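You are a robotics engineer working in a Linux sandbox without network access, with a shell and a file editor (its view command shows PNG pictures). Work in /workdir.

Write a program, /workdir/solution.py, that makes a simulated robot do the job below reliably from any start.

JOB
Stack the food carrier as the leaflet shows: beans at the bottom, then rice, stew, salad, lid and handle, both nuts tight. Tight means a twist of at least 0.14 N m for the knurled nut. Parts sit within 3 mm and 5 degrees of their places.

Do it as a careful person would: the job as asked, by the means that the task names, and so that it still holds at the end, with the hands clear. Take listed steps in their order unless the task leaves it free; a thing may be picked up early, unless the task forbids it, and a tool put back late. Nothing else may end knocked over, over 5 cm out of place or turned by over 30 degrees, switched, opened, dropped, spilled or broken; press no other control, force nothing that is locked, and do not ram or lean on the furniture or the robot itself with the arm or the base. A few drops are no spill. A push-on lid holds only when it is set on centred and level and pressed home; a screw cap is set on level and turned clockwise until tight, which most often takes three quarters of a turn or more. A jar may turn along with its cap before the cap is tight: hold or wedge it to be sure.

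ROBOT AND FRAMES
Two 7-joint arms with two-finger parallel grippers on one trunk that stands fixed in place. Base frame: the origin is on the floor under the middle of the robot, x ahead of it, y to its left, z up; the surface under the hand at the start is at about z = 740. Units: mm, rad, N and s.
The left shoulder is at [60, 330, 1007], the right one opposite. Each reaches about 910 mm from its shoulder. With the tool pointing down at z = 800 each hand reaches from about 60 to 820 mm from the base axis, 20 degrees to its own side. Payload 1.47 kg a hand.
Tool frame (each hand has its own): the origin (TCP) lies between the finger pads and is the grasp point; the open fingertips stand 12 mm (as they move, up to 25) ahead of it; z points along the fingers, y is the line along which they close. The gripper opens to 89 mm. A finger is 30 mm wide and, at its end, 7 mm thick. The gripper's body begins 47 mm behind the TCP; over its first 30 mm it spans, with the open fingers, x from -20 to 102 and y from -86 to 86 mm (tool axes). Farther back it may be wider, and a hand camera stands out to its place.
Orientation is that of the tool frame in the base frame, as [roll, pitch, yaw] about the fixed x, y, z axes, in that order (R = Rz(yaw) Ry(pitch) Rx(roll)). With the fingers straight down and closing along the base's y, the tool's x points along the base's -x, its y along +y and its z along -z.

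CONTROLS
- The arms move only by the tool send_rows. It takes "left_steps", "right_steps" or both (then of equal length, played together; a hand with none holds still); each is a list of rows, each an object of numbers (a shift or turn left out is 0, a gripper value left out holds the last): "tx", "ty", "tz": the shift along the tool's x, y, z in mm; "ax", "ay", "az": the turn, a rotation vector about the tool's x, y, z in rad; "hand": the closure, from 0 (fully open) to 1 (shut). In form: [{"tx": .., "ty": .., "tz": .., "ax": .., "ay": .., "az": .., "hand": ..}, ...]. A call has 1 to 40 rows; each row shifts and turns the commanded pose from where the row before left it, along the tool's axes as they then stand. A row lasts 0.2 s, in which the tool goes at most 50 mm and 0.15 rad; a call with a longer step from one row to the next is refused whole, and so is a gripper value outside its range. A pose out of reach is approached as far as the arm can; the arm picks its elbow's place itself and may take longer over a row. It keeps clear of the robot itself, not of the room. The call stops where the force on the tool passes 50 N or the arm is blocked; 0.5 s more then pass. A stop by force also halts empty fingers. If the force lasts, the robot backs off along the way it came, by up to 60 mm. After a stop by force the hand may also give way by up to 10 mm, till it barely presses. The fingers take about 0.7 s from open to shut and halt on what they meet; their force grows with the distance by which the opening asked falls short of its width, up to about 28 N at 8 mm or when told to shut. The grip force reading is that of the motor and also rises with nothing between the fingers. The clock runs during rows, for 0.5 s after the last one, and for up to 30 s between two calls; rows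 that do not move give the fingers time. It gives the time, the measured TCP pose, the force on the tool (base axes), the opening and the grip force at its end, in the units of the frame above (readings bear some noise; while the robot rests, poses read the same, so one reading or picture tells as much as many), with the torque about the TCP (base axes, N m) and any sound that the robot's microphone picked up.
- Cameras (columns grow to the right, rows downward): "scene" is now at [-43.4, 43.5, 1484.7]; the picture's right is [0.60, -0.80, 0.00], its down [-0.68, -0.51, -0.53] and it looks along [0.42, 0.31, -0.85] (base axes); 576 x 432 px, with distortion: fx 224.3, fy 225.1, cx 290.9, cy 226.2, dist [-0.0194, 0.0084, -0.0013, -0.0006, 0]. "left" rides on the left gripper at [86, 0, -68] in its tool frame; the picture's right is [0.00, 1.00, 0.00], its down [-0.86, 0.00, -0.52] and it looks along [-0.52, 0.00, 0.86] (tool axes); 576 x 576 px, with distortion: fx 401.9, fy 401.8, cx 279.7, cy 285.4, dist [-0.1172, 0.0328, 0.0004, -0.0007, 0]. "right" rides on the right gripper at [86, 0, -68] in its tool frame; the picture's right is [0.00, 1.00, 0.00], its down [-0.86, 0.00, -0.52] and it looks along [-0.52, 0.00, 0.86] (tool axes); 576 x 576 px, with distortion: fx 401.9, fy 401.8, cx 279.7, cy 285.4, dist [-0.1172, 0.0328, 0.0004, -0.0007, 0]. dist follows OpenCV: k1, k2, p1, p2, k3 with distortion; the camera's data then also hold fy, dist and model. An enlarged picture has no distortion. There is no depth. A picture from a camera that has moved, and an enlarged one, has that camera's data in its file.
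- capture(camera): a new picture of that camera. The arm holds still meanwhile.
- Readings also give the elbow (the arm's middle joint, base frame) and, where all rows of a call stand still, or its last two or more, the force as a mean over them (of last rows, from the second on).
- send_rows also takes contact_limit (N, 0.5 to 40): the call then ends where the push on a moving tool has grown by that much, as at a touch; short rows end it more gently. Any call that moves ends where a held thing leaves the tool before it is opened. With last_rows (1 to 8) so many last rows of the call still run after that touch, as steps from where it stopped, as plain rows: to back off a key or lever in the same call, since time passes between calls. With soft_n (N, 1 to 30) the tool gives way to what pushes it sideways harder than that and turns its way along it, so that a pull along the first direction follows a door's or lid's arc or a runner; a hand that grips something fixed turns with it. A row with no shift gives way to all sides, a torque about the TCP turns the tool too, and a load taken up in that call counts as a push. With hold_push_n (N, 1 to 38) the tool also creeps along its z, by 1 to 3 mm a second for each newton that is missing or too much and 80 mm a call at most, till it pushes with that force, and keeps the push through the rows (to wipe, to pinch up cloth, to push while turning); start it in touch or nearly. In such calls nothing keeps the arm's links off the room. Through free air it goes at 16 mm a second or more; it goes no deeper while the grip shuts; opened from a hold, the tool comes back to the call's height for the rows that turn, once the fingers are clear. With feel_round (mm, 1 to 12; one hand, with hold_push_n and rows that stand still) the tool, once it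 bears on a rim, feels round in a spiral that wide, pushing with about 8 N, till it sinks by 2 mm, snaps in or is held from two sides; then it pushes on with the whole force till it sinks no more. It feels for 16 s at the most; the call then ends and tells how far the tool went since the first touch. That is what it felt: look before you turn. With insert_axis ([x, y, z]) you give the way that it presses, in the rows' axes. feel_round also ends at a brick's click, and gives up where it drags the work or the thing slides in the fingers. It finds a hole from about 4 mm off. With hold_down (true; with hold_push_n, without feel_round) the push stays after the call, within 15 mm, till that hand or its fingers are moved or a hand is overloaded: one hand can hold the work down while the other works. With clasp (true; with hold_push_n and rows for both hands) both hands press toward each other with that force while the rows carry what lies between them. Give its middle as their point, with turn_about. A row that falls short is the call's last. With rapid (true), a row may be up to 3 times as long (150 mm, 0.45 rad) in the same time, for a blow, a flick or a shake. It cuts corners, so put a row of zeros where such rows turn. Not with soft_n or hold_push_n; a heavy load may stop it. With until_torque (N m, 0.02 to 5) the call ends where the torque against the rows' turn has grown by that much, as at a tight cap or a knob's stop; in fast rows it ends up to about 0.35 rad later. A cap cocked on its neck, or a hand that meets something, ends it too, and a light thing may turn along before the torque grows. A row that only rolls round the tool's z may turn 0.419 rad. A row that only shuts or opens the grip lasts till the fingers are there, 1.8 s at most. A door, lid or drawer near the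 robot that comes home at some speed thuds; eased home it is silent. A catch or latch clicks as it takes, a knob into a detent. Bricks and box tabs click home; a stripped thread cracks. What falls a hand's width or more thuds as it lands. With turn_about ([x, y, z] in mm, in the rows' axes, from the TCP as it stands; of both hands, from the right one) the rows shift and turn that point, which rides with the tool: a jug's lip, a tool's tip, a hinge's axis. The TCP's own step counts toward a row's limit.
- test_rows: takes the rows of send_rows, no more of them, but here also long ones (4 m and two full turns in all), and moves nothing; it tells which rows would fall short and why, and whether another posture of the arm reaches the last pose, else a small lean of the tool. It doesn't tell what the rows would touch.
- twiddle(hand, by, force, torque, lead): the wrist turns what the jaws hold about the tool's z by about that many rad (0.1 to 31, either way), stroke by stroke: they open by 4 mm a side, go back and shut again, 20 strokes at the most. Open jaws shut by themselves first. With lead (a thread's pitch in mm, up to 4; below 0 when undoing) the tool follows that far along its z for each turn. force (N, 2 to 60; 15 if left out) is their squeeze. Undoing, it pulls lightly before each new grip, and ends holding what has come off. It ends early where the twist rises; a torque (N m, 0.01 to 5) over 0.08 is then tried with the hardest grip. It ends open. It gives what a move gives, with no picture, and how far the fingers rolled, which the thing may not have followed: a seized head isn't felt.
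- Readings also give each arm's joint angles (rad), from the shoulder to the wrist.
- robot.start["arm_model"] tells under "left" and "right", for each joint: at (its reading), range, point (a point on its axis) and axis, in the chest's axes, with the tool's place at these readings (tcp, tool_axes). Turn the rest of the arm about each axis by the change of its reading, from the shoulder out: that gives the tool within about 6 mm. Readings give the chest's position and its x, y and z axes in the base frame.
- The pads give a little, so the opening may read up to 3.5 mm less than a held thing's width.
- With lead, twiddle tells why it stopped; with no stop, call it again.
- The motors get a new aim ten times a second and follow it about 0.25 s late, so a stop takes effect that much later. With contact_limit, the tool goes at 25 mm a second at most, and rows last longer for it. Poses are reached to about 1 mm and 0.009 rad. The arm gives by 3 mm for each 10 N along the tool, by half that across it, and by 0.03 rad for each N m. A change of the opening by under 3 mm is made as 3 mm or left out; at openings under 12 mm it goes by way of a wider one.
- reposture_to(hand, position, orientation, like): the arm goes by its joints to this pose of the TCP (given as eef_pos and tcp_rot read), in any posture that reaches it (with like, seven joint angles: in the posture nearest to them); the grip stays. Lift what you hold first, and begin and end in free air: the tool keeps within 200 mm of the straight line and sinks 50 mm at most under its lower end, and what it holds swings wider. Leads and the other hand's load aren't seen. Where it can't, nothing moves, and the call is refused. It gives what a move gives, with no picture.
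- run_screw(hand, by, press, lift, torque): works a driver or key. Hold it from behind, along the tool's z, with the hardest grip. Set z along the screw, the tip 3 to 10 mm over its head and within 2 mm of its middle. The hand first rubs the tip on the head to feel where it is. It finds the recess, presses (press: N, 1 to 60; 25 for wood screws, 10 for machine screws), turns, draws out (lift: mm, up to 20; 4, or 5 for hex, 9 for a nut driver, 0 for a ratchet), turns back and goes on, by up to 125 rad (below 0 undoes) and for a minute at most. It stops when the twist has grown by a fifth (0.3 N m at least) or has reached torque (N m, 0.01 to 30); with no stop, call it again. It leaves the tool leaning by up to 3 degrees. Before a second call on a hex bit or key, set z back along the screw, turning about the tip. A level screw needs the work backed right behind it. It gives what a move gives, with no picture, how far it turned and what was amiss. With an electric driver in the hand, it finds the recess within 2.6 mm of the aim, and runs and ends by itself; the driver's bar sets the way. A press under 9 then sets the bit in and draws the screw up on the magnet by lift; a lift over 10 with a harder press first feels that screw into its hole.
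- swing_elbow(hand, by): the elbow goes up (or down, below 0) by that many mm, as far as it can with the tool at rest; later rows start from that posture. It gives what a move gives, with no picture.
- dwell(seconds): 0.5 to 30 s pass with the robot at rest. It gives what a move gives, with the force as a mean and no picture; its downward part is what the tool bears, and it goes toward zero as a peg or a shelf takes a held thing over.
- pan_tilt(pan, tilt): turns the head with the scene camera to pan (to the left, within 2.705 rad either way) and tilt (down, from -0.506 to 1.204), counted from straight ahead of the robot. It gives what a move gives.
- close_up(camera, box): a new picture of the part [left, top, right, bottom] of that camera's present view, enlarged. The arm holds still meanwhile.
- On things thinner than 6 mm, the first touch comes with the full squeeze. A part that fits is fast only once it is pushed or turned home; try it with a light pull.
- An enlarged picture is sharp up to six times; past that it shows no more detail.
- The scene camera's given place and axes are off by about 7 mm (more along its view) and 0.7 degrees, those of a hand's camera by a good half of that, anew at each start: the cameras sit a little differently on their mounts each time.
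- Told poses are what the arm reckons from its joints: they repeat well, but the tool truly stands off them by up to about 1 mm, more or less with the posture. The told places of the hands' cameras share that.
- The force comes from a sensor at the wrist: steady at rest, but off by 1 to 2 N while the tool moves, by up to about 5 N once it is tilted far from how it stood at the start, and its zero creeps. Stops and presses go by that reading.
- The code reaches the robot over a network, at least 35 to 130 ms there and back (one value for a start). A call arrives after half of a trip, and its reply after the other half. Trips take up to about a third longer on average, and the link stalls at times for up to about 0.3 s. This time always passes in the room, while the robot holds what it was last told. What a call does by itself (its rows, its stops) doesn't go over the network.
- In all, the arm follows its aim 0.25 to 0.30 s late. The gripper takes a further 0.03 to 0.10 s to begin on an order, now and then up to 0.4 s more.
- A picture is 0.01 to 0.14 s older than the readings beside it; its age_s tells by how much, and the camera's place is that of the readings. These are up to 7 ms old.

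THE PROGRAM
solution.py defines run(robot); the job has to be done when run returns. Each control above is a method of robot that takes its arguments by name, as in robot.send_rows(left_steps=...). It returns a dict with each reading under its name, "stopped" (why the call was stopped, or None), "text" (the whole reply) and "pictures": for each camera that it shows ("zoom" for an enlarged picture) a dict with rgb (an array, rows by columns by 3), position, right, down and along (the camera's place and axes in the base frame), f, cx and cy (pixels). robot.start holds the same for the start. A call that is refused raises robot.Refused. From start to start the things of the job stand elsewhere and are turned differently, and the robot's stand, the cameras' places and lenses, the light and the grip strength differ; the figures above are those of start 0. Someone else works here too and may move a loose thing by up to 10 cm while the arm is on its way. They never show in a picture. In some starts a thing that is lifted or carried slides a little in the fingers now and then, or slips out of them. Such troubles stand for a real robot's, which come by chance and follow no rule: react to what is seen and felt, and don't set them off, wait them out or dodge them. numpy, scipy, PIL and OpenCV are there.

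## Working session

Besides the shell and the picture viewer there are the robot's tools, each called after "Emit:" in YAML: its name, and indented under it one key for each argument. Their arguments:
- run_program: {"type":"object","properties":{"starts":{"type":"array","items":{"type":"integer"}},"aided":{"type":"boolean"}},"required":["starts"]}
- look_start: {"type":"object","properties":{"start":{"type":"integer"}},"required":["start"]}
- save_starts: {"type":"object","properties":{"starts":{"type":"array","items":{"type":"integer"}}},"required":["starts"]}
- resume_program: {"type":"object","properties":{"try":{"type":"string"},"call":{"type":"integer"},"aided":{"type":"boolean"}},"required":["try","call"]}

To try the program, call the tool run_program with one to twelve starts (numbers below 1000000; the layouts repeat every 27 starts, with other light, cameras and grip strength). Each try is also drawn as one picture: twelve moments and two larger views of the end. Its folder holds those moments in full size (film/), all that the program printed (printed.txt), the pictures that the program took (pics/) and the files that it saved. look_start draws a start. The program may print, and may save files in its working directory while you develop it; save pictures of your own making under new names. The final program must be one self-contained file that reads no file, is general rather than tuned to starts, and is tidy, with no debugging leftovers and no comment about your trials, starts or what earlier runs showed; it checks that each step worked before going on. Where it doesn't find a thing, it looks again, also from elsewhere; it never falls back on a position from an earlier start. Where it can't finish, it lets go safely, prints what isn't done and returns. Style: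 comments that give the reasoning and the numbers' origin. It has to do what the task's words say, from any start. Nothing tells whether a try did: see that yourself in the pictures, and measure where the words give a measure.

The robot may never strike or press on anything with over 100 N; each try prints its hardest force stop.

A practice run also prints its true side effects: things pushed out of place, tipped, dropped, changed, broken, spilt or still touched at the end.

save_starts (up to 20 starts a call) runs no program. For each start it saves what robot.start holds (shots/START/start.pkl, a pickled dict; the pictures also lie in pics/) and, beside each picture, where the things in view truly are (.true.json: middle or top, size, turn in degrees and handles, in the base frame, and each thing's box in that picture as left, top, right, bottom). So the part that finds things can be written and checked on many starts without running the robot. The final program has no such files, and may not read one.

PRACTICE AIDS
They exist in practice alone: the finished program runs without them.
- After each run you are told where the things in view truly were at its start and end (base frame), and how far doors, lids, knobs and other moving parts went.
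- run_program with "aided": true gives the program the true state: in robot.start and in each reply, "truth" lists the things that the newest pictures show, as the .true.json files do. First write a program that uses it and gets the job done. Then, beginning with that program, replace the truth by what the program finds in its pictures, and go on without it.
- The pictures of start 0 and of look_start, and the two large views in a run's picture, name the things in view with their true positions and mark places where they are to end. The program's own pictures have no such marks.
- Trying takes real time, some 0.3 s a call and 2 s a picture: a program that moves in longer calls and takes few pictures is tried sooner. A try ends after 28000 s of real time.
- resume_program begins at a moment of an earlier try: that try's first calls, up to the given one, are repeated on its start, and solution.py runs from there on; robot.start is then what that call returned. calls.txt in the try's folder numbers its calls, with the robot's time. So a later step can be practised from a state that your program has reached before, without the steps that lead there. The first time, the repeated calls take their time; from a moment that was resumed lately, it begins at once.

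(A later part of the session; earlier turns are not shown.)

```bash
cd /workdir && ls && cat build.sh && wc -l src/* && ls runs | tail -15
```

```text
build.sh
dev
mont.py
pics
runs
shots
solution.py
src
src_v1
src_v2
src_v3
src_v4
start0
tab.py
tab2.py
#!/bin/sh
# build.sh [extra files]: solution.py = src + extras
cd /workdir; cat src/p1.py src/p2.py src/p3.py src/p4.py "$@" > solution.py; cd /tmp && python3 -c "import sys; sys.path.insert(0,'/workdir'); sys.dont_write_bytecode=True; import solution"; wc -l /workdir/solution.py
  397 src/p1.py
  521 src/p2.py
  225 src/p3.py
  836 src/p4.py
 1979 total
030_start120
030_start121
030_start122
031_start122
031_start123
031_start124
031_start125
031_start126
031_start127
031_start128
031_start129
031_start130
031_start131
031_start132
031_start134
```

```bash
cd /workdir && cat src/p4.py | head -430
```

```text
# ---------------------------------------------------------------- the job
# Where each part's origin ends up, in the frame's frame, in the leaflet's order.
SEATS = {**{name: [0, 0, DISH_FLOOR + level * PAN_PITCH] for level, name in enumerate(PANS)},
         "lid": [0, 0, 165.3], "handle": [0, 0, 165.3 + KNOB_TOP],
         "nut 1": [ROD_X, 0, 194.0], "nut 2": [-ROD_X, 0, 194.0]}
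ROUND = ("lid", "nut")
LID_PLAY = 1.1                    # the lid's lip goes into a pan this far off centre
# A nut drops this far down before its thread takes; under the thread the rod
# is a little thicker, and a hole that rubs on it catches at that step.
NUT_START, THREAD_END = 200.4, 191.0
STROKE = 2.3                      # the wrist screws from this roll to its opposite
# Twists: one that a free nut doesn't reach, the task's 0.14 N m with twice the
# sensor's noise on top, and one beyond which there is no need to go.
SEATED, TIGHT, AMPLE = 0.12, 0.16, 0.3
CARRYING_STEP = 24.0              # a row; so food is carried at 120 mm a second
LOW = 16.0                        # over free table a load is carried this high
PADS = 16.0                       # the fingers press this far ahead of the TCP
# The width that the fingers meet, and how far they open to get round it.
GRIPS = {**{name: (4.5, 27.0) for name in PANS}, "lid": (2 * KNOB_RADIUS, 62.0),
         "handle": (2 * BAR_RADIUS, 36.0), "nut": (2 * NUT_RADIUS, 42.0)}
GRIP_BY_THE_ENDS, GRIP_BY_THE_STRAP = (2 * BAR_END, FULL_OPENING), (STRAP_TOP, 27.0)
# Azimuth from the shoulder and distance of the views over the table; those
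# after the first three are for things that these don't show.
OVERVIEWS = [(0.75, 580), (0.15, 580), (-0.45, 580), (-0.15, 430), (0.45, 430), (1.05, 500),
             (0.5, 700), (-0.2, 700), (-0.8, 600)]


class Job:
    def __init__(self, robot):
        self.arm, self.other = Arm(robot, "left"), Arm(robot, "right")
        self.finder, self.carrier_view = None, None
        self.ground = []        # where things have been seen to stand on the table
        self.places = {}        # the loose things and the frame, in the base frame
        self.stack = {}         # the parts on the carrier, in the frame's frame
        self.held, self.in_hand = None, None      # a name, and its pose in the tool frame
        self.width, self.opening = None, None     # of the grip, as in GRIPS
        self.spot = None        # where on the table the load can be stood if need be
        self.last_seen = None   # the place of the part that is being worked on

    # ------------------------------------------------------------ keeping clear
    def obstacles(self, but):
        things = {**self.places, **{name: self.frame @ pose for name, pose in self.stack.items()}}
        return np.vstack([np.zeros((0, 3))] + [pose.place(SKINS[kind(name)])
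                                               for name, pose in things.items() if name not in but])

    def clearance(self, tools, opening=None, but=(), loaded=True):
        """How near wrist, hand and load come to the things round them, up to 40 mm."""
        points, least = self.obstacles(but), 40.0
        hand = hand_blocks(self.arm.opening if opening is None else opening)
        for tool in tools:
            near = tool.local(points[length(points - tool.place([0, 0, -100])) < 260])
            if len(near):
                wrist = length(near - tool.local(self.arm.wrist(tool))).min() - Arm.WRIST_RADIUS
                least = min(least, max(wrist, 0.0), *(block.gap(near) for block in hand))
                if self.held and loaded:
                    near = self.in_hand.local(near)
                    least = min(least, *(block.gap(near) for block in BLOCKS[kind(self.held)]))
        return least

    def inland(self, point):
        """How far a point is from the table's edge at the least; below 0 if it may be past it.

        The table is convex: all between the things that stand on it is table too.
        """
        return cv2.pointPolygonTest(cv2.convexHull(np.float32(self.ground)), point[:2].tolist(), True)

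    def cruising_height(self):
        """The TCP's height at which fingers and load pass 14 mm over the carrier."""
        top = SEATS["handle"][2] + BAR_Z + BAR_RADIUS if "handle" in self.stack else ROD_TOP
        hang = self.in_hand.place(SKINS[kind(self.held)])[:, 2].max() if self.held else 0.0
        return TABLE + top + 14 + max(hang, 30.0)

    def travel(self, goal, opening=None, low=False, step=None):
        """Up, across and down, by a detour if the leaflet or the rods are in the way."""
        arm, cruise = self.arm, self.cruising_height()
        if self.held not in PANS:
            arm.unwind()
        step = step or (CARRYING_STEP if self.held else 42.0)
        enough = min(20.0, self.clearance([goal], opening)) - 1.5
        best = (-np.inf, None)
        for height, inward in [(TABLE, 0)] * low + [(cruise + higher, inward)
                                                    for inward in (0, 70, 140) for higher in (0, 70)]:
            top = arm.drawn_in(arm.aim.at_height(max(arm.aim.p[2], height)))
            corners = [top, arm.drawn_in(top, inward),
                       arm.drawn_in(goal.at_height(max(goal.p[2], height)), inward), goal]
            # Straight up is the way the hand came; only the rest needs judging.
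            gap = self.clearance([top] + arm.through(corners, step), opening)
            if gap > best[0] + 1:
                best = (gap, corners)
            if gap >= enough:
                break
        if best[0] < np.clip(enough, 0.5, 4.0):
            raise Trouble("there is no free way")
        arm.run(arm.through([arm.aim] + best[1], step) or [goal], opening)

    def park(self):
        self.travel(self.arm.parked())

    # ------------------------------------------------------------ seeing
    @property
    def frame(self):
        return self.places["frame"]

    def look(self):
        """A picture; it also tells how the load now lies in the fingers."""
        view = self.arm.look()
        if self.held:
            self.see_load(view)
            view.hide(view.tool @ self.in_hand, [block.skin() for block in BLOCKS[kind(self.held)]])
        return view

    def see_load(self, view):
        name, before = kind(self.held), view.tool @ self.in_hand
        if abs(self.arm.opening - self.width) > 3.0:
            raise Trouble("the fingers have lost their hold")
        # Between the pads a load can slide and pivot, and do little else.
        spread = hinged_spread(before, view.tool.backed(-PADS), [2.5, 0.8, 3], [0.025, 0.04, 0.025])
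        if name in PANS:          # a pan slides sideways by turning about its middle
            spread[0] = np.append(0 * UP, before.R[:, 2] * 2.5 / RIM_IN)
        result = fit([view], OUTLINES[name], before, 0.35 * spread)
        if not result.good(0.72, 0.2):
            result = best_fit([view], OUTLINES[name], (
                (before.nudged(np.array([sideways, 0, down, 0, pivot, 0]) @ spread), spread)
                for pivot in (0, 2.5, -2.5) for down in (0, 2, 4, -2) for sideways in (0, 2, -2)))
        if not result.good(0.68, 0.2):
            raise Trouble("it doesn't lie in the fingers as it should")
        self.in_hand = view.tool.inverse() @ result.pose

    def overview(self, azimuth, radius):
        # Leaning by 0.54 rad, the hand's camera looks straight down, from 480 mm.
        self.travel(self.arm.posed(self.arm.at(azimuth, radius, ALOFT), lean=0.54), FULL_OPENING)
        return self.look()

    def missing(self):
        return [name for name in ("frame", *SEATS)
                if name not in self.places and name not in self.stack and name != self.held]

    def admit(self, found):
        """Enter new finds on the map, the best first, if their place is free."""
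        for what, result in sorted(found, key=lambda find: -find[1].quality * find[1].seen ** 0.3):
            names = [name for name in self.missing() if kind(name) == what]
            # Two parts' middles are at least their half widths apart.
            taken = any(apart(result.pose.p, pose.p)
                        < 0.8 * (BLOCKS[what][0].half[1] + BLOCKS[kind(other)][0].half[1])
                        for other, pose in self.places.items() if other != "leaflet")
            if names and not taken:
                self.places[names[0]] = result.pose
                self.ground.append(result.pose.p[:2])

    def survey(self):
        """Find all things, and with their help the camera's true place."""
        arm = self.arm
        arm.go(arm.drawn_in(arm.aim.at_height(ALOFT)))
        views = [self.overview(*where) for where in OVERVIEWS[:3]]
        self.finder = Finder(views, arm.shoulder)
        self.admit([find for view in views for find in self.finder.find(view, OUTLINES)])
        for where in OVERVIEWS[3:]:
            if self.missing():
                views.append(self.overview(*where))
                self.admit(self.finder.find(views[-1], map(kind, self.missing())))
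        if "frame" not in self.places:
            raise Trouble("the frame is nowhere to be seen")
        leaflet = self.finder.leaflet(views, self.frame)
        if leaflet:
            self.places["leaflet"] = leaflet
            self.ground += [leaflet.place([LEAFLET_PROP, side * LEAFLET_SIDE, 0])[:2] for side in (1, -1)]
        over = self.frame.p - 30 * heading(arm.azimuth(self.frame.p)) + (ROD_TOP + 64) * UP
        for roll in (-2.0, 0.0, 2.0):
            self.travel(arm.drawn_in(arm.posed(over, roll)))
            views.append(self.look())
        parts = {name: pose for name, pose in self.places.items() if name != "leaflet"}
        for doubt in (1.0, 0.3):
            calibrate(arm.mount, views, parts, doubt)
        arm.mount.known = True
        self.places.update(parts)

    def refresh(self, view):
        """Check the map against a picture: things may have been moved or dropped."""
        for name, pose in list(self.places.items()):
            if name in SEATS and self.in_plain_sight(view, OUTLINES[kind(name)], pose):
                spread = flat_spread(3.0, 0.03 * (kind(name) not in ROUND))
                result = fit([view], OUTLINES[kind(name)], pose, spread)
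                if self.finder.confirms(view, kind(name), result):
                    self.places[name] = result.pose
                else:
                    del self.places[name]
        if self.missing():
            self.admit(self.finder.find(view, map(kind, self.missing())))
        if not fit([view], self.carrier_outline, self.frame, flat_spread(2.0, 0.02)).good(0.5, 0.0):
            frame = self.find_carrier(view)
            if frame and apart(frame.p, self.frame.p) > 6:
                self.places["frame"] = frame
                raise Trouble("the carrier has been moved")

    def in_plain_sight(self, view, outline, pose):
        """Mostly in the picture, seen fairly steeply, and not past the carrier or the leaflet."""
        eye, edges = view.camera.p, Edges(view, outline, pose)
        if edges.count < 0.6 * edges.total or apart(eye, pose.p) > 0.8 * (eye[2] - pose.p[2]):
            return False
        tall = self.obstacles([name for name in SEATS if name not in self.stack])
        return length(tall[::3, None] - np.linspace(pose.p + 50 * UP, eye, 20)).min() > 30

    def lookouts(self, point):
        """Views of the table, the first of them over this point if there is one."""
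        if point is not None:
            radius = np.clip(apart(point, self.arm.shoulder) - 90, 380, 700)
            yield self.overview(self.arm.azimuth(point), radius)
        for where in OVERVIEWS:
            yield self.overview(*where)

    def search(self, name):
        """Make sure that a loose part is on the map."""
        if name not in self.places:
            for view in self.lookouts(self.last_seen):
                self.refresh(view)
                if name in self.places:
                    return
            raise Trouble("it is nowhere to be seen")

    # ------------------------------------------------------------ seeing the carrier
    def top(self):
        """The carrier's topmost wide part, and its pose in the frame's frame."""
        names = [name for name in self.stack if kind(name) != "nut"]
        return (names[-1], self.stack[names[-1]]) if names else ("frame", Pose([0, 0, 0], np.eye(3)))

    def carrier_outline(self, eye):
        name, pose = self.top()
        edges = [posed_outline(OUTLINES[name], pose, eye)]
        if name == "lid":         # it is round: the ears under it show the turn
            edges.append(posed_outline(lambda e: past_rim(PAN_EARS, e, PAN_HEIGHT),
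                                       self.stack[PANS[-1]], eye))
        if name == "handle":
            lid = arc(pose.local(self.stack["lid"].place(LID_EDGE * UP)), LID_RADIUS, 80)
            edges.append(posed_outline(lambda e: past_handle(lid, e), pose, eye))
        edges = np.vstack(edges)
        for nut in (pose.p for name, pose in self.stack.items() if kind(name) == "nut"):
            edges = edges[apart(sighted_at(edges, eye, nut[2] + NUT_TOP / 2), nut) > NUT_RADIUS + 4]
        return edges

    def find_carrier(self, view):
        """The frame's rough pose, wherever the picture shows the carrier; or None."""
        name, top = self.top()
        if "lid" in self.stack:
            plan = Plan(view, TABLE, SEATS["lid"][2] + LID_EDGE)
            places = plan.best_places(arc([0, 0, 0], LID_RADIUS, 120), [0.0], 0.15, 3)
        else:
            places = [standing(result.pose.p) for _, result in self.finder.find(view, [name], TABLE + top.p[2])]
        result = best_fit([view], self.carrier_outline, (
            (self.finder.turned(view, self.carrier_outline, place), flat_spread(2.5, 0.04)) for place in places))
        if not result or not result.good(0.6):
            return None
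        # Both ends look alike; the rods keep their names.
        return standing(result.pose.p, self.frame.yaw + wrap(result.pose.yaw - self.frame.yaw, np.pi))

    def find_tip(self, view, near):
        """The tip of a rod within about 8 mm of this point; or None.

        Steel on steel, it shows well enough in an enlarged picture only.
        """
        shifts = [0 * UP] + [4.5 * heading(angle) for angle in np.arange(6) * np.pi / 3]
        starts = [(Pose(near + shift, np.eye(3)), flat_spread(2.0)) for shift in shifts]
        close_up = self.arm.close_up(view, near)
        result = best_fit([close_up], tip_outline, starts)
        if result.good(0.72, 0.7):
            return result.pose.p
        # Where the rod's end is as grey as the strap behind it, it fits no better
        # than the hole does.  Then it has to be where the part's hole puts it.
        result = fit([close_up], tip_outline, starts[0][0], flat_spread(1.0))
        return result.pose.p if result.good(0.52, 0.7) and apart(result.pose.p, near) < 2.2 else None

    def measure_rods(self):
        """Measure the frame by its rods, with an empty hand; tells the view, or None."""
        arm = self.arm
        # From beside the line of the rods, the camera sees both alike and the top part whole.
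        over = arm.posed(self.frame.p, wrap(self.frame.yaw + np.pi / 2 - arm.azimuth(self.frame.p), np.pi))
        self.travel(arm.drawn_in(over.shifted(-25 * over.R[:, 0]).at_height(self.cruising_height() + 20)))
        view = self.look()
        rough = fit([view], self.carrier_outline, self.frame, flat_spread(3.0, 0.04))
        frame = rough.pose if rough.good(0.5) else self.find_carrier(view)
        tips = (frame or self.frame).place([[ROD_X, 0, ROD_TOP], [-ROD_X, 0, ROD_TOP]])
        # A nut hides its rod; the handle under it then has to do.
        tips = [tip if frame and shows_nut(view, Pose(tip - 9 * UP, np.eye(3))) else self.find_tip(view, tip)
                for tip in tips]
        if any(tip is None for tip in tips) or abs(apart(*tips) - 2 * ROD_X) > 2.5:
            return None
        self.places["frame"] = standing(np.mean(tips, axis=0), bearing(tips[0] - tips[1]))
        return view

    def measure_carrier(self):
        """Measure the frame, wherever it has got to; tells the view."""
        if self.carrier_view and self.carrier_view.tool is self.arm.pose:
            return self.carrier_view      # the hand hasn't stirred since it was taken
        view, lookouts = self.measure_rods(), self.lookouts(self.frame.p)
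        while not view:
            far = next(lookouts, None)
            if not far:
                raise Trouble("the carrier is nowhere to be seen")
            frame = self.find_carrier(far)
            if frame:
                self.places["frame"] = frame
                view = self.measure_rods()
        self.carrier_view = view
        return view

    def inspect(self, name):
        """Measure the carrier and look whether this part sits on it."""
        view = self.measure_carrier()
        seat = self.stack.pop(name, Pose(SEATS[name], np.eye(3)))
        if name in self.places:
            return False
        if kind(name) == "nut":
            if shows_nut(view, self.frame @ seat.at_height(ROD_TOP - 9)):
                self.stack[name] = seat
            return name in self.stack
        part = fit([view], OUTLINES[name], self.frame @ seat, flat_spread(2.5, 0.04 * (name != "lid"), 3.0, 0.03))
        if self.finder.confirms(view, name, part):
            # The task's 3 mm and 5 degrees, less what the picture may be off by.  All
            # but the lid only have to be on the rods, which leave them less play than that.
            pose = self.frame.inverse() @ part.pose
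            miss = pose.p - SEATS[name]
            if length(miss[:2]) < (2.4 if name == "lid" else 4.0) and abs(miss[2]) < 2.5 and pose.tilt < 0.06:
                self.stack[name] = pose
            else:                 # it counts as loose, and will be lifted off and set on anew
                self.places[name] = part.pose
        return name in self.stack

    def sight_rod(self, seat):
        """Measure a rod again with the wrist as it will be over the seat: that
        takes out what is left of the camera's and the arm's errors."""
        arm, tool = self.arm, self.frame @ seat @ self.in_hand.inverse()
        # A nut's own rod, else the one on the camera's side.
        side = np.sign(seat.p[0] or tool.R[:, 0] @ self.frame.R[:, 0])
        expected = self.frame.place([side * ROD_X, 0, ROD_TOP])

        def merit(pose):
            sight = (pose @ self.in_hand).local(np.linspace(pose.place(CAMERA), expected, 30))
            free = min(block.gap(sight) for block in BLOCKS[kind(self.held)])
            return min(free, 9.0) + min(arm.slack(pose), 0.0)

        # The tip is to lie nearly under the camera, where its height hardly counts.
        poses = [Pose(expected - tool.R @ [x, y, 0], tool.R).at_height(self.cruising_height())
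                 for x, y in ((55, 0), (62, 32), (62, -32), (78, 35), (78, -35))]
        self.travel(arm.drawn_in(max(poses, key=merit)))
        tip = self.find_tip(self.look(), expected)
        if tip is None or apart(tip, expected) > 3.5:
            raise Trouble("the rod isn't where it was")
        self.places["frame"] = self.frame.shifted(tip - expected)

    # ------------------------------------------------------------ picking up
    def by_the_wall(self, place, at, side, lean=0.0):
        """A grasp on a pan, this angle from an ear; the fingertips stay 1 mm over the food."""
        tips = 56.3 * heading(at) + (FOOD_TOP + 1 + FINGER_SIDE * np.sin(lean)) * UP
        axes = turn_z(at - side * np.pi / 2) @ turn([0, -lean, 0]) @ DOWN
        return place @ Pose(tips, axes).backed(finger_reach(GRIPS[PANS[0]][1]))

    def leaning(self, point, leans, opening):
        """Poses that lean outward, to reach farther, with the fingertips' lower corner at a point."""
        for lean in leans:
            for swerve in (0.0, 0.25, -0.25, 0.5, -0.5):      # to pass the leaflet
                axes = turn_z(swerve) @ self.arm.posed(point, lean=lean).R
                # The more upright a finger, the more of its width counts.
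                short = max(1.0, FINGER_SIDE - 20 * lean) * heading(self.arm.azimuth(point) + swerve)
                yield Pose(point - short - axes @ [-FINGER_SIDE, 0, finger_reach(opening)], axes)

    def grasps(self, name, place):
        """The tool poses in which an upright part can be lifted."""
        if name in PANS:
            # 72 degrees from an ear, the hand passes the rods and its camera sees that ear.
            return [self.by_the_wall(place, ear + side * np.radians(72), side)
                    for ear in (0, np.pi) for side in (1, -1)]
        if name == "handle":
            # The bar is round, so the hand may lean over it, away from the carrier.
            return [place @ Pose(BAR_Z * UP, turn_z(ear) @ turn([lean, 0, 0]) @ DOWN).backed(7)
                    for ear in (0, np.pi) for lean in np.arange(-4, 5) * 0.2]
        floor, width = place.place([0, 0, LID_FACE + 1.2 if name == "lid" else 2.5]), GRIPS[kind(name)][0]
        return [self.arm.posed(floor + finger_reach(width) * UP, roll) for roll in (0.0, 0.8, -0.8, 1.6, -1.6)] \
            + list(self.leaning(floor, np.arange(0.15, 1.0, 0.07), width))

    def by_the_ends(self, place):
        """The grasp on a fallen handle's bar; leaning toward the strap, it can tip the handle up."""
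        bar = standing(place.place(BAR_Z * UP), bearing(place.R[:, 2]), TABLE + 2)
        tips = bar @ Pose([0, 0, 0], turn([0, 0.4, 0]) @ DOWN) @ Pose([-12, 0, 0], np.eye(3))
        return tips.backed(finger_reach(2 * BAR_END) + 1)

    def grips(self, name):
        """The kinds of grip for a part, the best first, each with its grasps."""
        place = self.places[name]
        if not has_fallen(place):
            return [(GRIPS[kind(name)], self.grasps(name, place))]
        # Where the bar's ends can't be got at, the handle is moved by its strap first.
        down = turn([-np.pi / 2, 0, 0])
        strap = [place @ Pose([52 * end, 5, STRAP_TOP / 2],
                              down @ turn_z(np.pi * (end > 0)) @ turn([0, -lean, 0]) @ DOWN).backed(PADS + 2)
                 for end in (1, -1) for lean in (0.0, 0.5)]
        return [(GRIP_BY_THE_ENDS, [self.by_the_ends(place)]), (GRIP_BY_THE_STRAP, strap)]

    def handholds(self, name):
        """Like grips(), but good only for sliding a part along the table."""
        place = self.places[name]
        if name in PANS:
            return [(GRIPS[name], [self.by_the_wall(place, ear + np.radians(at), side, lean)
                                   for ear in (0, np.pi) for at in range(40, 141, 20)
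                                   for side in (1, -1) for lean in (0.0, 0.3, 0.6)])]
        if name == "lid":         # shut fingers, on the near side of its face
            point = place.p - 46 * heading(self.arm.azimuth(place.p)) + (LID_FACE + 1) * UP
            return [((0.0, 0.0), self.leaning(point, (0.7, 0.85, 1.0), 0.0))]
        if name == "handle" and not has_fallen(place):
            return [(GRIP_BY_THE_ENDS, [
                place @ Pose(BAR_Z * UP, turn_z(side * np.pi / 2) @ turn([0, lean, 0]) @ DOWN).backed(8)
                for side in (1, -1) for lean in (0.3, -0.3, 0.6, -0.6)])]
        return self.grips(name)

    def settings(self, name, in_hand):
        """The seats (in the frame's frame) that differ in the part's turn only."""
        if kind(name) not in ROUND:
            return [Pose(SEATS[name], turn_z(yaw)) for yaw in (0, np.pi)]
        point = np.array(SEATS[name], float)
        if name == "lid":         # as near the axis as its play in the top pan allows
            off = self.stack[PANS[-1]].p[:2]
            point[:2] = off * (1 - LID_PLAY / max(length(off), LID_PLAY))
        outward = self.arm.azimuth(self.frame.place(point)) - self.frame.yaw
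        return [Pose(point, turn_z(outward + roll - in_hand.inverse().yaw)) for roll in (0, 0.8, -0.8)]

    def ease(self, tools, opening, but):
        """How much room and reach these tool poses leave, in mm; below 0 if none."""
        slack = min(self.arm.slack(tool) for tool in tools)
        roll = max(abs(self.arm.attitude(tool)[0]) for tool in tools)
        if slack < 0 or roll > Arm.ROLL:
            return -1.0
```

```bash
cd /workdir && sed -n 431,840p src/p4.py
```

```text
        gap = self.clearance(tools, opening, but, loaded=False)
        return min(gap, 25.0) + min(slack, 30.0) / 4 + (Arm.ROLL - roll) if gap > 3 else -1.0

    def approach(self, tool):
        """The pose from which the hand takes its last look before a grasp, and the grasp."""
        return [self.arm.drawn_in(tool.backed(40)), tool]

    def best_setting(self, name, in_hand, start):
        """The ease of the seat that is easiest to get to in this grip, from this tool pose, and that seat."""
        best = (-100.0, None)
        for seat in self.settings(name, in_hand):
            low = self.frame @ seat @ in_hand.inverse()
            tools = [low.raised(by) for by in np.linspace(0, ROD_TOP + 8 - seat.p[2], 6)]
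            ease = self.ease(tools, GRIPS[kind(name)][0 if kind(name) == "nut" else 1], [name, *self.stack])
            if ease >= 0 and low.tilt < (0.5 if name == "handle" else 0.12):
                # Where all else is alike, the load isn't swung round for nothing.
                ease -= 0.7 * abs(self.arm.attitude(low)[0] - self.arm.attitude(start)[0])
                best = max(best, (ease, seat), key=lambda pair: pair[0])
        return best

    def seat_for_load(self):
        return self.best_setting(self.held, self.in_hand, self.arm.aim)[1]

    def best_grasp(self, name, grips):
        """In the part's frame, the grasp that suits both ends of the way, else its start; or None."""
        place = self.places[name]
        # A part that is on the carrier has to come straight up off the rods.
        rise = TABLE + ROD_TOP - place.p[2] if apart(place.p, self.frame.p) < ROD_X + 10 else 0.0

        def merit(tool):
            ease = self.ease(self.approach(tool) + [tool.raised(rise)], self.opening, [name])
            if ease < 0:
                return -np.inf
            return ease - 30 * tool.tilt + self.best_setting(name, tool.inverse() @ place, tool)[0]

        for (self.width, self.opening), tools in grips:
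            tool = max(tools, key=merit)
            if merit(tool) > -np.inf:
                return place.inverse() @ tool
        return None

    def sight_part(self, name, grasp):
        """Go to a part, looking at it from high up and once more from just above."""
        arm, expected = self.arm, self.places[name]
        over = (expected @ grasp).backed(40)
        self.travel(arm.drawn_in(over.at_height(max(over.p[2], self.cruising_height()))), self.opening)
        self.refresh(self.look())
        if name not in self.places or apart(self.places[name].p, expected.p) > 15:
            raise Trouble("it isn't where it was")
        self.travel(self.approach(self.places[name] @ grasp)[0], low=True)
        spread = flat_spread(2.5, 0.03 * (kind(name) not in ROUND), 0.7)
        view = self.look()
        result = fit([view], OUTLINES[kind(name)], self.places.pop(name), spread)
        if not self.finder.confirms(view, kind(name), result):
            raise Trouble("it isn't where it was")
        return result.pose

    def pick(self, name, grasp):
        """Close the fingers on a part."""
        arm, self.last_seen = self.arm, self.places[name].p
        if arm.mount.known:
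            tool = self.sight_part(name, grasp) @ grasp
        else:                     # the right hand goes by what the left one's camera has seen
            tool = self.places.pop(name) @ grasp
            self.travel(self.approach(tool)[0], self.opening)
        arm.go(arm.drawn_in(tool.backed(30)), 10.0)
        if arm.feel(tool, 5.0, 4.0) and tool.local(arm.pose.p)[2] < -4:
            self.let_go()
            raise Trouble("the fingers met something on their way")
        arm.follow([arm.aim])
        arm.grip(0.0)
        if abs(arm.opening - self.width) > 3.0:
            self.let_go()
            raise Trouble("the fingers didn't close on it")
        self.held, self.in_hand = name, grasp.inverse()

    def change_hands(self):
        try:
            self.park()
        finally:
            self.arm, self.other = self.other, self.arm

    def drag(self, name):
        """Slide a part that can't be lifted where it is to a place nearby where it can."""
        def merit(shift):
            end = self.places[name].shifted(shift)
            return (self.inland(end.p) > 0) * max(self.ease(self.approach(tool), GRIPS[kind(name)][1], [name])
                                                  for tool in self.grasps(name, end))

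        shifts = [far * heading(angle) for far in (50, 100) for angle in np.arange(0, 2 * np.pi, 0.3)]
        shifts.sort(key=merit, reverse=True)
        if not self.best_grasp(name, self.handholds(name)) and self.other.azimuth(self.places[name].p) < 0.6:
            self.change_hands()
        arm = self.arm
        try:
            grasp = self.best_grasp(name, self.handholds(name))
            if not grasp:
                raise Trouble("it is out of reach")
            self.pick(name, grasp)
            arm.feel(arm.aim.raised(-5), 1.0, 3.0)      # to bear on it lightly
            for shift in shifts:
                way = arm.between(arm.aim, arm.aim.shifted(shift), 4.0)
                if arm.slack(way[-1]) >= 0 and self.clearance(way[::3]) > 3:
                    return arm.run(way)
        finally:
            if self.held:
                self.let_go()
            if arm.side == "right":
                self.change_hands()

    # ------------------------------------------------------------ carrying
    def stances(self, spot, seat):
        """How the load might be stood on a spot: if it can, turned as it is to be set on."""
        arm, part = self.arm, self.arm.aim @ self.in_hand
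        if (self.width, self.opening) == GRIP_BY_THE_ENDS:
            # Within 30 degrees of upright, the handle rocks onto its heavy strap.
            pose = Pose(spot, arm.posed(spot, lean=1.0).R @ self.in_hand.R)
            return [pose.raised(TABLE - pose.place(SKINS["handle"])[:, 2].min())]
        if has_fallen(part):
            poses = [standing(spot, arm.azimuth(spot) + np.pi / 2 + roll) @ ON_ITS_SIDE
                     for roll in (0, 0.8, -0.8, 1.6, -1.6, 2.2, -2.2)]
            return [pose for pose in poses
                    if self.ease(self.approach(self.by_the_ends(pose)), FULL_OPENING, []) > 20]
        if seat:
            return [standing(spot, (self.frame @ seat).yaw)]
        if kind(self.held) in ROUND:
            return [standing(spot, part.yaw + arm.azimuth(spot) - arm.azimuth(part.p))]
        # Ears across the arm's direction leave the choice of either side.
        return [standing(spot, arm.azimuth(spot) + side * np.pi / 2) for side in (1, -1)]

    def low_way(self, start, spot):
        """The tool's way with the load just over the table, bent round the carrier if need be; or None."""
        arm, goal = self.arm, (spot @ self.in_hand.inverse()).raised(LOW)
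        ways = [arm.between(start, goal, CARRYING_STEP)]
        middle = ways[0][len(ways[0]) // 2]
        away = heading(bearing((middle @ self.in_hand).p - self.frame.p))
        for corner in (Pose(middle.p + bend * away, pose.R) for bend in (40, 80, 120) for pose in (middle, start)):
            if arm.can_take(corner) and self.inland((corner @ self.in_hand).p) > -20:
                ways.append(arm.through([start, corner, goal], CARRYING_STEP))
        return next((way for way in ways if self.clearance(way) > 8), None)

    def free_spot(self, start):
        """A pose beside the carrier in which the load can stand, easily got to from this tool pose.

        The load is raised there, and what falls bounces: so keep off the table's edge.
        """
        def column(pose):
            return [(pose @ self.in_hand.inverse()).raised(by) for by in range(0, 221, 55)]

        arm, part, seat = self.arm, self.arm.aim @ self.in_hand, self.seat_for_load()
        spots = [standing(self.frame.p + radius * heading(angle)).p
                 for radius in range(160, 341, 30) for angle in np.arange(0, 2 * np.pi, 0.2)]
        spots = [spot for spot in spots if 330 < apart(spot, arm.shoulder) < 670 and self.inland(spot) > 0]
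        spots.sort(key=lambda spot: apart(spot, part.p) + 2 * apart(spot, self.frame.p)
                   - 3 * min(self.inland(spot), 120))
        poses = [pose for spot in spots for pose in self.stances(spot, seat) if all(map(arm.can_take, column(pose)))]
        gaps = [self.clearance(column(pose), self.opening) for pose in poses]
        poses = [pose for pose, gap in zip(poses, gaps) if gap >= min(max(gaps) - 4, 25)] or [part]
        return next((pose for pose in poses[:12] if self.low_way(start, pose)), poses[0])

    def carry(self, grasp):
        """Bring the load up beside the carrier, checking on the way that the grip holds.

        Over free table it is carried low, as one carries what might spill.
        False if it can't be set on the carrier in this grip.
        """
        arm = self.arm

        def check():
            self.look()
            slid = self.in_hand.local(PADS * UP)[2] - grasp.place(PADS * UP)[2]
            if slid > 3.5:        # sag and the pads' give account for up to 2 mm
                raise Trouble("it has slid in the fingers")

        lifted = arm.drawn_in(arm.aim.raised(LOW))
        self.spot = self.free_spot(lifted)
        arm.go(lifted, 5.0)
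        check()
        way = self.low_way(arm.aim, self.spot)
        if way:
            arm.run(way)
            check()
        if not self.seat_for_load():
            return False
        self.travel(arm.drawn_in(arm.aim.at_height(self.cruising_height())))
        check()
        return True

    # ------------------------------------------------------------ putting down
    def let_go(self):
        """Open, and draw the fingers straight back out of the way."""
        arm, self.held = self.arm, None
        arm.grip(self.opening)
        arm.go(arm.drawn_in(arm.aim.backed(34)), 12.0)

    def set_down(self):
        """Stand the load on its spot, gently: the grip may be failing."""
        arm, tool = self.arm, self.spot @ self.in_hand.inverse()
        way = arm.aim.step_to(tool)
        if length(way[:2]) > 20 or way[2] < -70 or length(way[3:]) > 0.3:
            # A pan that has swung down in the fingers hangs up to 70 mm lower.
            self.travel(tool.raised(70), low=True, step=12.0)
        arm.feel(tool.raised(-3), 3.0, 4.0)
        self.last_seen = self.spot.p
        self.let_go()

    def line_up(self, seat, height):
        """Bring the load over its seat, its underside at this height in the frame."""
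        arm, target = self.arm, self.frame @ seat.at_height(height)
        self.travel(target @ self.in_hand.inverse())
        for _ in range(3):
            self.look()
            marks = self.marks()
            if apart((arm.pose @ self.in_hand).place(marks), target.place(marks)).max() < 0.9:
                return
            arm.go(target @ self.in_hand.inverse(), 3.0)

    def marks(self):
        """The points of the load that have to be over their places: its holes, or its middle."""
        name = kind(self.held)
        return [[0, 0, 0]] if name in ROUND else [[side * ROD_X, 0, HOLE_Z[name]] for side in (1, -1)]

    def lower(self, seat, rest, stages):
        """Feel the load down till it rests at this height in the frame.

        Each stage is a height, a step and a force.  Where the load catches it
        is lifted off, levelled and shifted a little, each time another way.
        """
        arm, nudge, catches = self.arm, np.zeros(3), 0

        def tool(height):
            return (self.frame @ seat.at_height(height) @ self.in_hand.inverse()).shifted(nudge)

        def reached():
            marks = np.array(self.marks())
            return (self.frame.local((arm.pose @ self.in_hand).place(marks)) - marks)[:, 2].max()

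        for number, (height, step, force) in enumerate(stages):
            while True:
                arm.feel(tool(height), step, force)
                if number == 0 and self.held != "lid":
                    self.look()   # an ear on a rod's tip may just tip the load in the fingers
                stuck_at = reached()
                # Nothing catches less than 2.7 mm over a seat.  But where shifting doesn't
                # help, the load's measured height is likelier to be off; inspect() will tell.
                if stuck_at < max(height, rest) + min(2.0 + 0.5 * catches, 3.5):
                    break
                arm.go(arm.aim.raised(4), 4.0)
                catches += 1
                if catches > 9:
                    raise Trouble(f"it sticks {stuck_at - rest:.0f} mm over its seat")
                self.look()
                # Steps of 2.4 rad spread evenly over the holes' play.
                nudge = 0.57 * np.sqrt(catches) * heading(2.4 * catches)
                arm.go(tool(stuck_at + 3), 3.0)

    def put_on(self, name):
        """Set the load on the carrier."""
        seat = self.seat_for_load()
        self.sight_rod(seat)
        rest = NUT_START if kind(name) == "nut" else seat.p[2]
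        stages = [(rest - 2, 1.2, 4.0 if name == "handle" else 6.0)]
        if name in PANS:
            # Slowly over the rods' ends: a miss shows as a touch before it can
            # cock the pan in the fingers, which takes about 4 N on an ear.
            stages[:0] = [(THREAD_END - 3 - HOLE_Z[name], 1.2, 3.0), (rest + 9, 5.0, 5.0)]
        self.line_up(seat, rest + 12 if name == "lid" else ROD_TOP + 4 - HOLE_Z[kind(name)])
        self.lower(seat, rest, stages)
        if name in PANS:
            self.draw_nearer()
        self.stack[name], self.last_seen = seat.at_height(rest), self.frame.place(seat.p)
        self.let_go()

    def draw_nearer(self):
        """With a pan still in the grip, slide the carrier in till a nut can be set on either rod."""
        arm = self.arm
        tools = [arm.posed(self.frame.place([side * ROD_X, 0, ROD_TOP + 46])) for side in (1, -1)]
        need = max(length(arm.drawn_in(tool).p - tool.p) for tool in tools)
        if need > 0:
            shift = -(need + 3) * heading(arm.azimuth(self.frame.p))
            arm.go(arm.aim.shifted(shift), 2.0)
            self.places["frame"] = self.frame.shifted(shift)

    # ------------------------------------------------------------ the nuts
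    def sight_nut(self, name):
        """Measure the nut under the hand from two sides, as the wrist rolls back."""
        arm, views, guess = self.arm, [], self.frame @ self.stack[name]
        for roll in (min(arm.attitude(arm.aim)[0], 0.0), STROKE):
            arm.spin(roll)
            views.append(self.look())
            views[-1].hide(self.frame @ self.stack["handle"], [BLOCKS["handle"][1].skin()])
        result = best_fit(views, nut_outline, ((guess.raised(by), flat_spread(2.0, 0.0, 2.5, 0.02))
                                               for by in (0, 5, -5, 10)), 0.7)
        if not result.good(0.55, 0.25):
            raise Trouble("it isn't to be seen on its rod")
        # The turning fingers draw the carrier about a little.
        self.places["frame"] = self.frame.shifted((result.pose.p - guess.p) * [1, 1, 0])
        self.stack[name] = self.stack[name].raised(result.pose.p[2] - guess.p[2])
        return standing(result.pose.p, z=result.pose.p[2])

    def tighten(self, zero):
        """Turn the gripped nut on in small steps; tells the greatest twist that it bore.

        After a stop by torque the wrist springs back, which loosens the nut, so
        the last turn is a plain one.  The fingers slip on the knurl before
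        anything can come to harm; 0.6 rad take them over its next ridge.
        """
        arm, most = self.arm, 0.0
        for _ in range(12):
            arm.follow([arm.aim @ Pose([0, 0, 0], turn_z(0.05))])
            most = max(most, arm.moment[2] - zero)
            if most > AMPLE:
                break
        return most

    def screw(self, name):
        """Turn a nut down its rod till it is tight."""
        arm, bottom = self.arm, TABLE + SEATS[name][2]

        def tool(tips):
            point = standing(self.frame.place(self.stack[name].p), z=bottom + tips).p
            return arm.posed(point + finger_reach(2 * NUT_RADIUS) * UP,
                             np.clip(arm.attitude(arm.aim)[0], -STROKE, STROKE))

        # Opened by just 2.5 mm a side, the fingers turn clear of the handle's bar.
        loose, seated = 2 * NUT_RADIUS + 5, False
        self.travel(tool(34), loose)
        for stroke in range(20):      # the 6.5 turns of thread take nine
            nut, zero = self.sight_nut(name), arm.moment[2]
            gap = nut.p[2] - bottom
            if gap > NUT_START - SEATS[name][2] + 3:
                self.places[name] = nut
                del self.stack[name]
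                raise Trouble("it hasn't sunk on to its thread")
            # Fingertips 5 mm over the strap cover the knurl all the way down.
            if stroke == 0 or apart(arm.pose.p, nut.p) > 1.2:
                arm.feel(tool(5), 4.0, 5.0)
            arm.grip(0.0)
            # The pictures give the gap to about 1.5 mm; a nut that binds higher isn't home.
            if seated and self.tighten(zero) >= TIGHT and gap < 2.5:
                return self.let_go()
            # A stop comes 0.25 s late: near the end, turn slowly.
            seated = arm.spin(-STROKE, Arm.ROW_ROLL if gap > 1.8 else 0.1, until_torque=SEATED)
            arm.grip(loose)
        raise Trouble("it doesn't get tight")

    # ------------------------------------------------------------ the whole
    def bring(self, name):
        """Bring a loose part to its seat, taking a new grip on the way if need be."""
        for _ in range(4):
            self.search(name)
            grasp = self.best_grasp(name, self.grips(name))
            if not grasp:
                self.drag(name)
                continue
            self.pick(name, grasp)
            if self.carry(grasp):
                return self.put_on(name)
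            self.set_down()
        raise Trouble("no grip on it suits its seat")

    def assemble(self, name):
        """Get a part to its seat, unless it is there already, and see that it sits right."""
        if not self.inspect(name):
            self.bring(name)
            if not self.inspect(name):
                raise Trouble("it doesn't sit in its place")
        if kind(name) == "nut":
            self.screw(name)

    def insist(self, what, attempts, step, *arguments):
        """Take a step again and again till it works; False if it never does.

        Each attempt begins with an empty hand: a load is stood on the table first.
        """
        for _ in range(attempts):
            try:
                if self.held:
                    self.set_down()
                step(*arguments)
                return True
            except Exception as trouble:      # whatever it was, a fresh look is the remedy
                print(f"{what}: {trouble}")
                if self.held and self.arm.opening < self.width - 2.0:     # it has slipped out
                    self.last_seen, self.held = (self.arm.pose @ self.in_hand).p, None
        return False

    def work(self):
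        """Do the job and take the hand away; tells the parts that were seen to be in place."""
        done = []
        self.insist("right hand", 2, self.other.go, self.other.parked())
        if self.insist("survey", 3, self.survey):
            for name in SEATS:
                self.last_seen = None
                if self.insist(name, 10, self.assemble, name):
                    done.append(name)
                elif kind(name) != "nut":     # only the second nut doesn't rest on the part before it
                    break
        self.insist("left hand", 3, self.park)
        return done


def run(robot):
    done = Job(robot).work()
    undone = [name for name in SEATS if name not in done]
    print("Not done: " + ", ".join(undone) if undone else "The carrier is stacked and both nuts are tight.")
```

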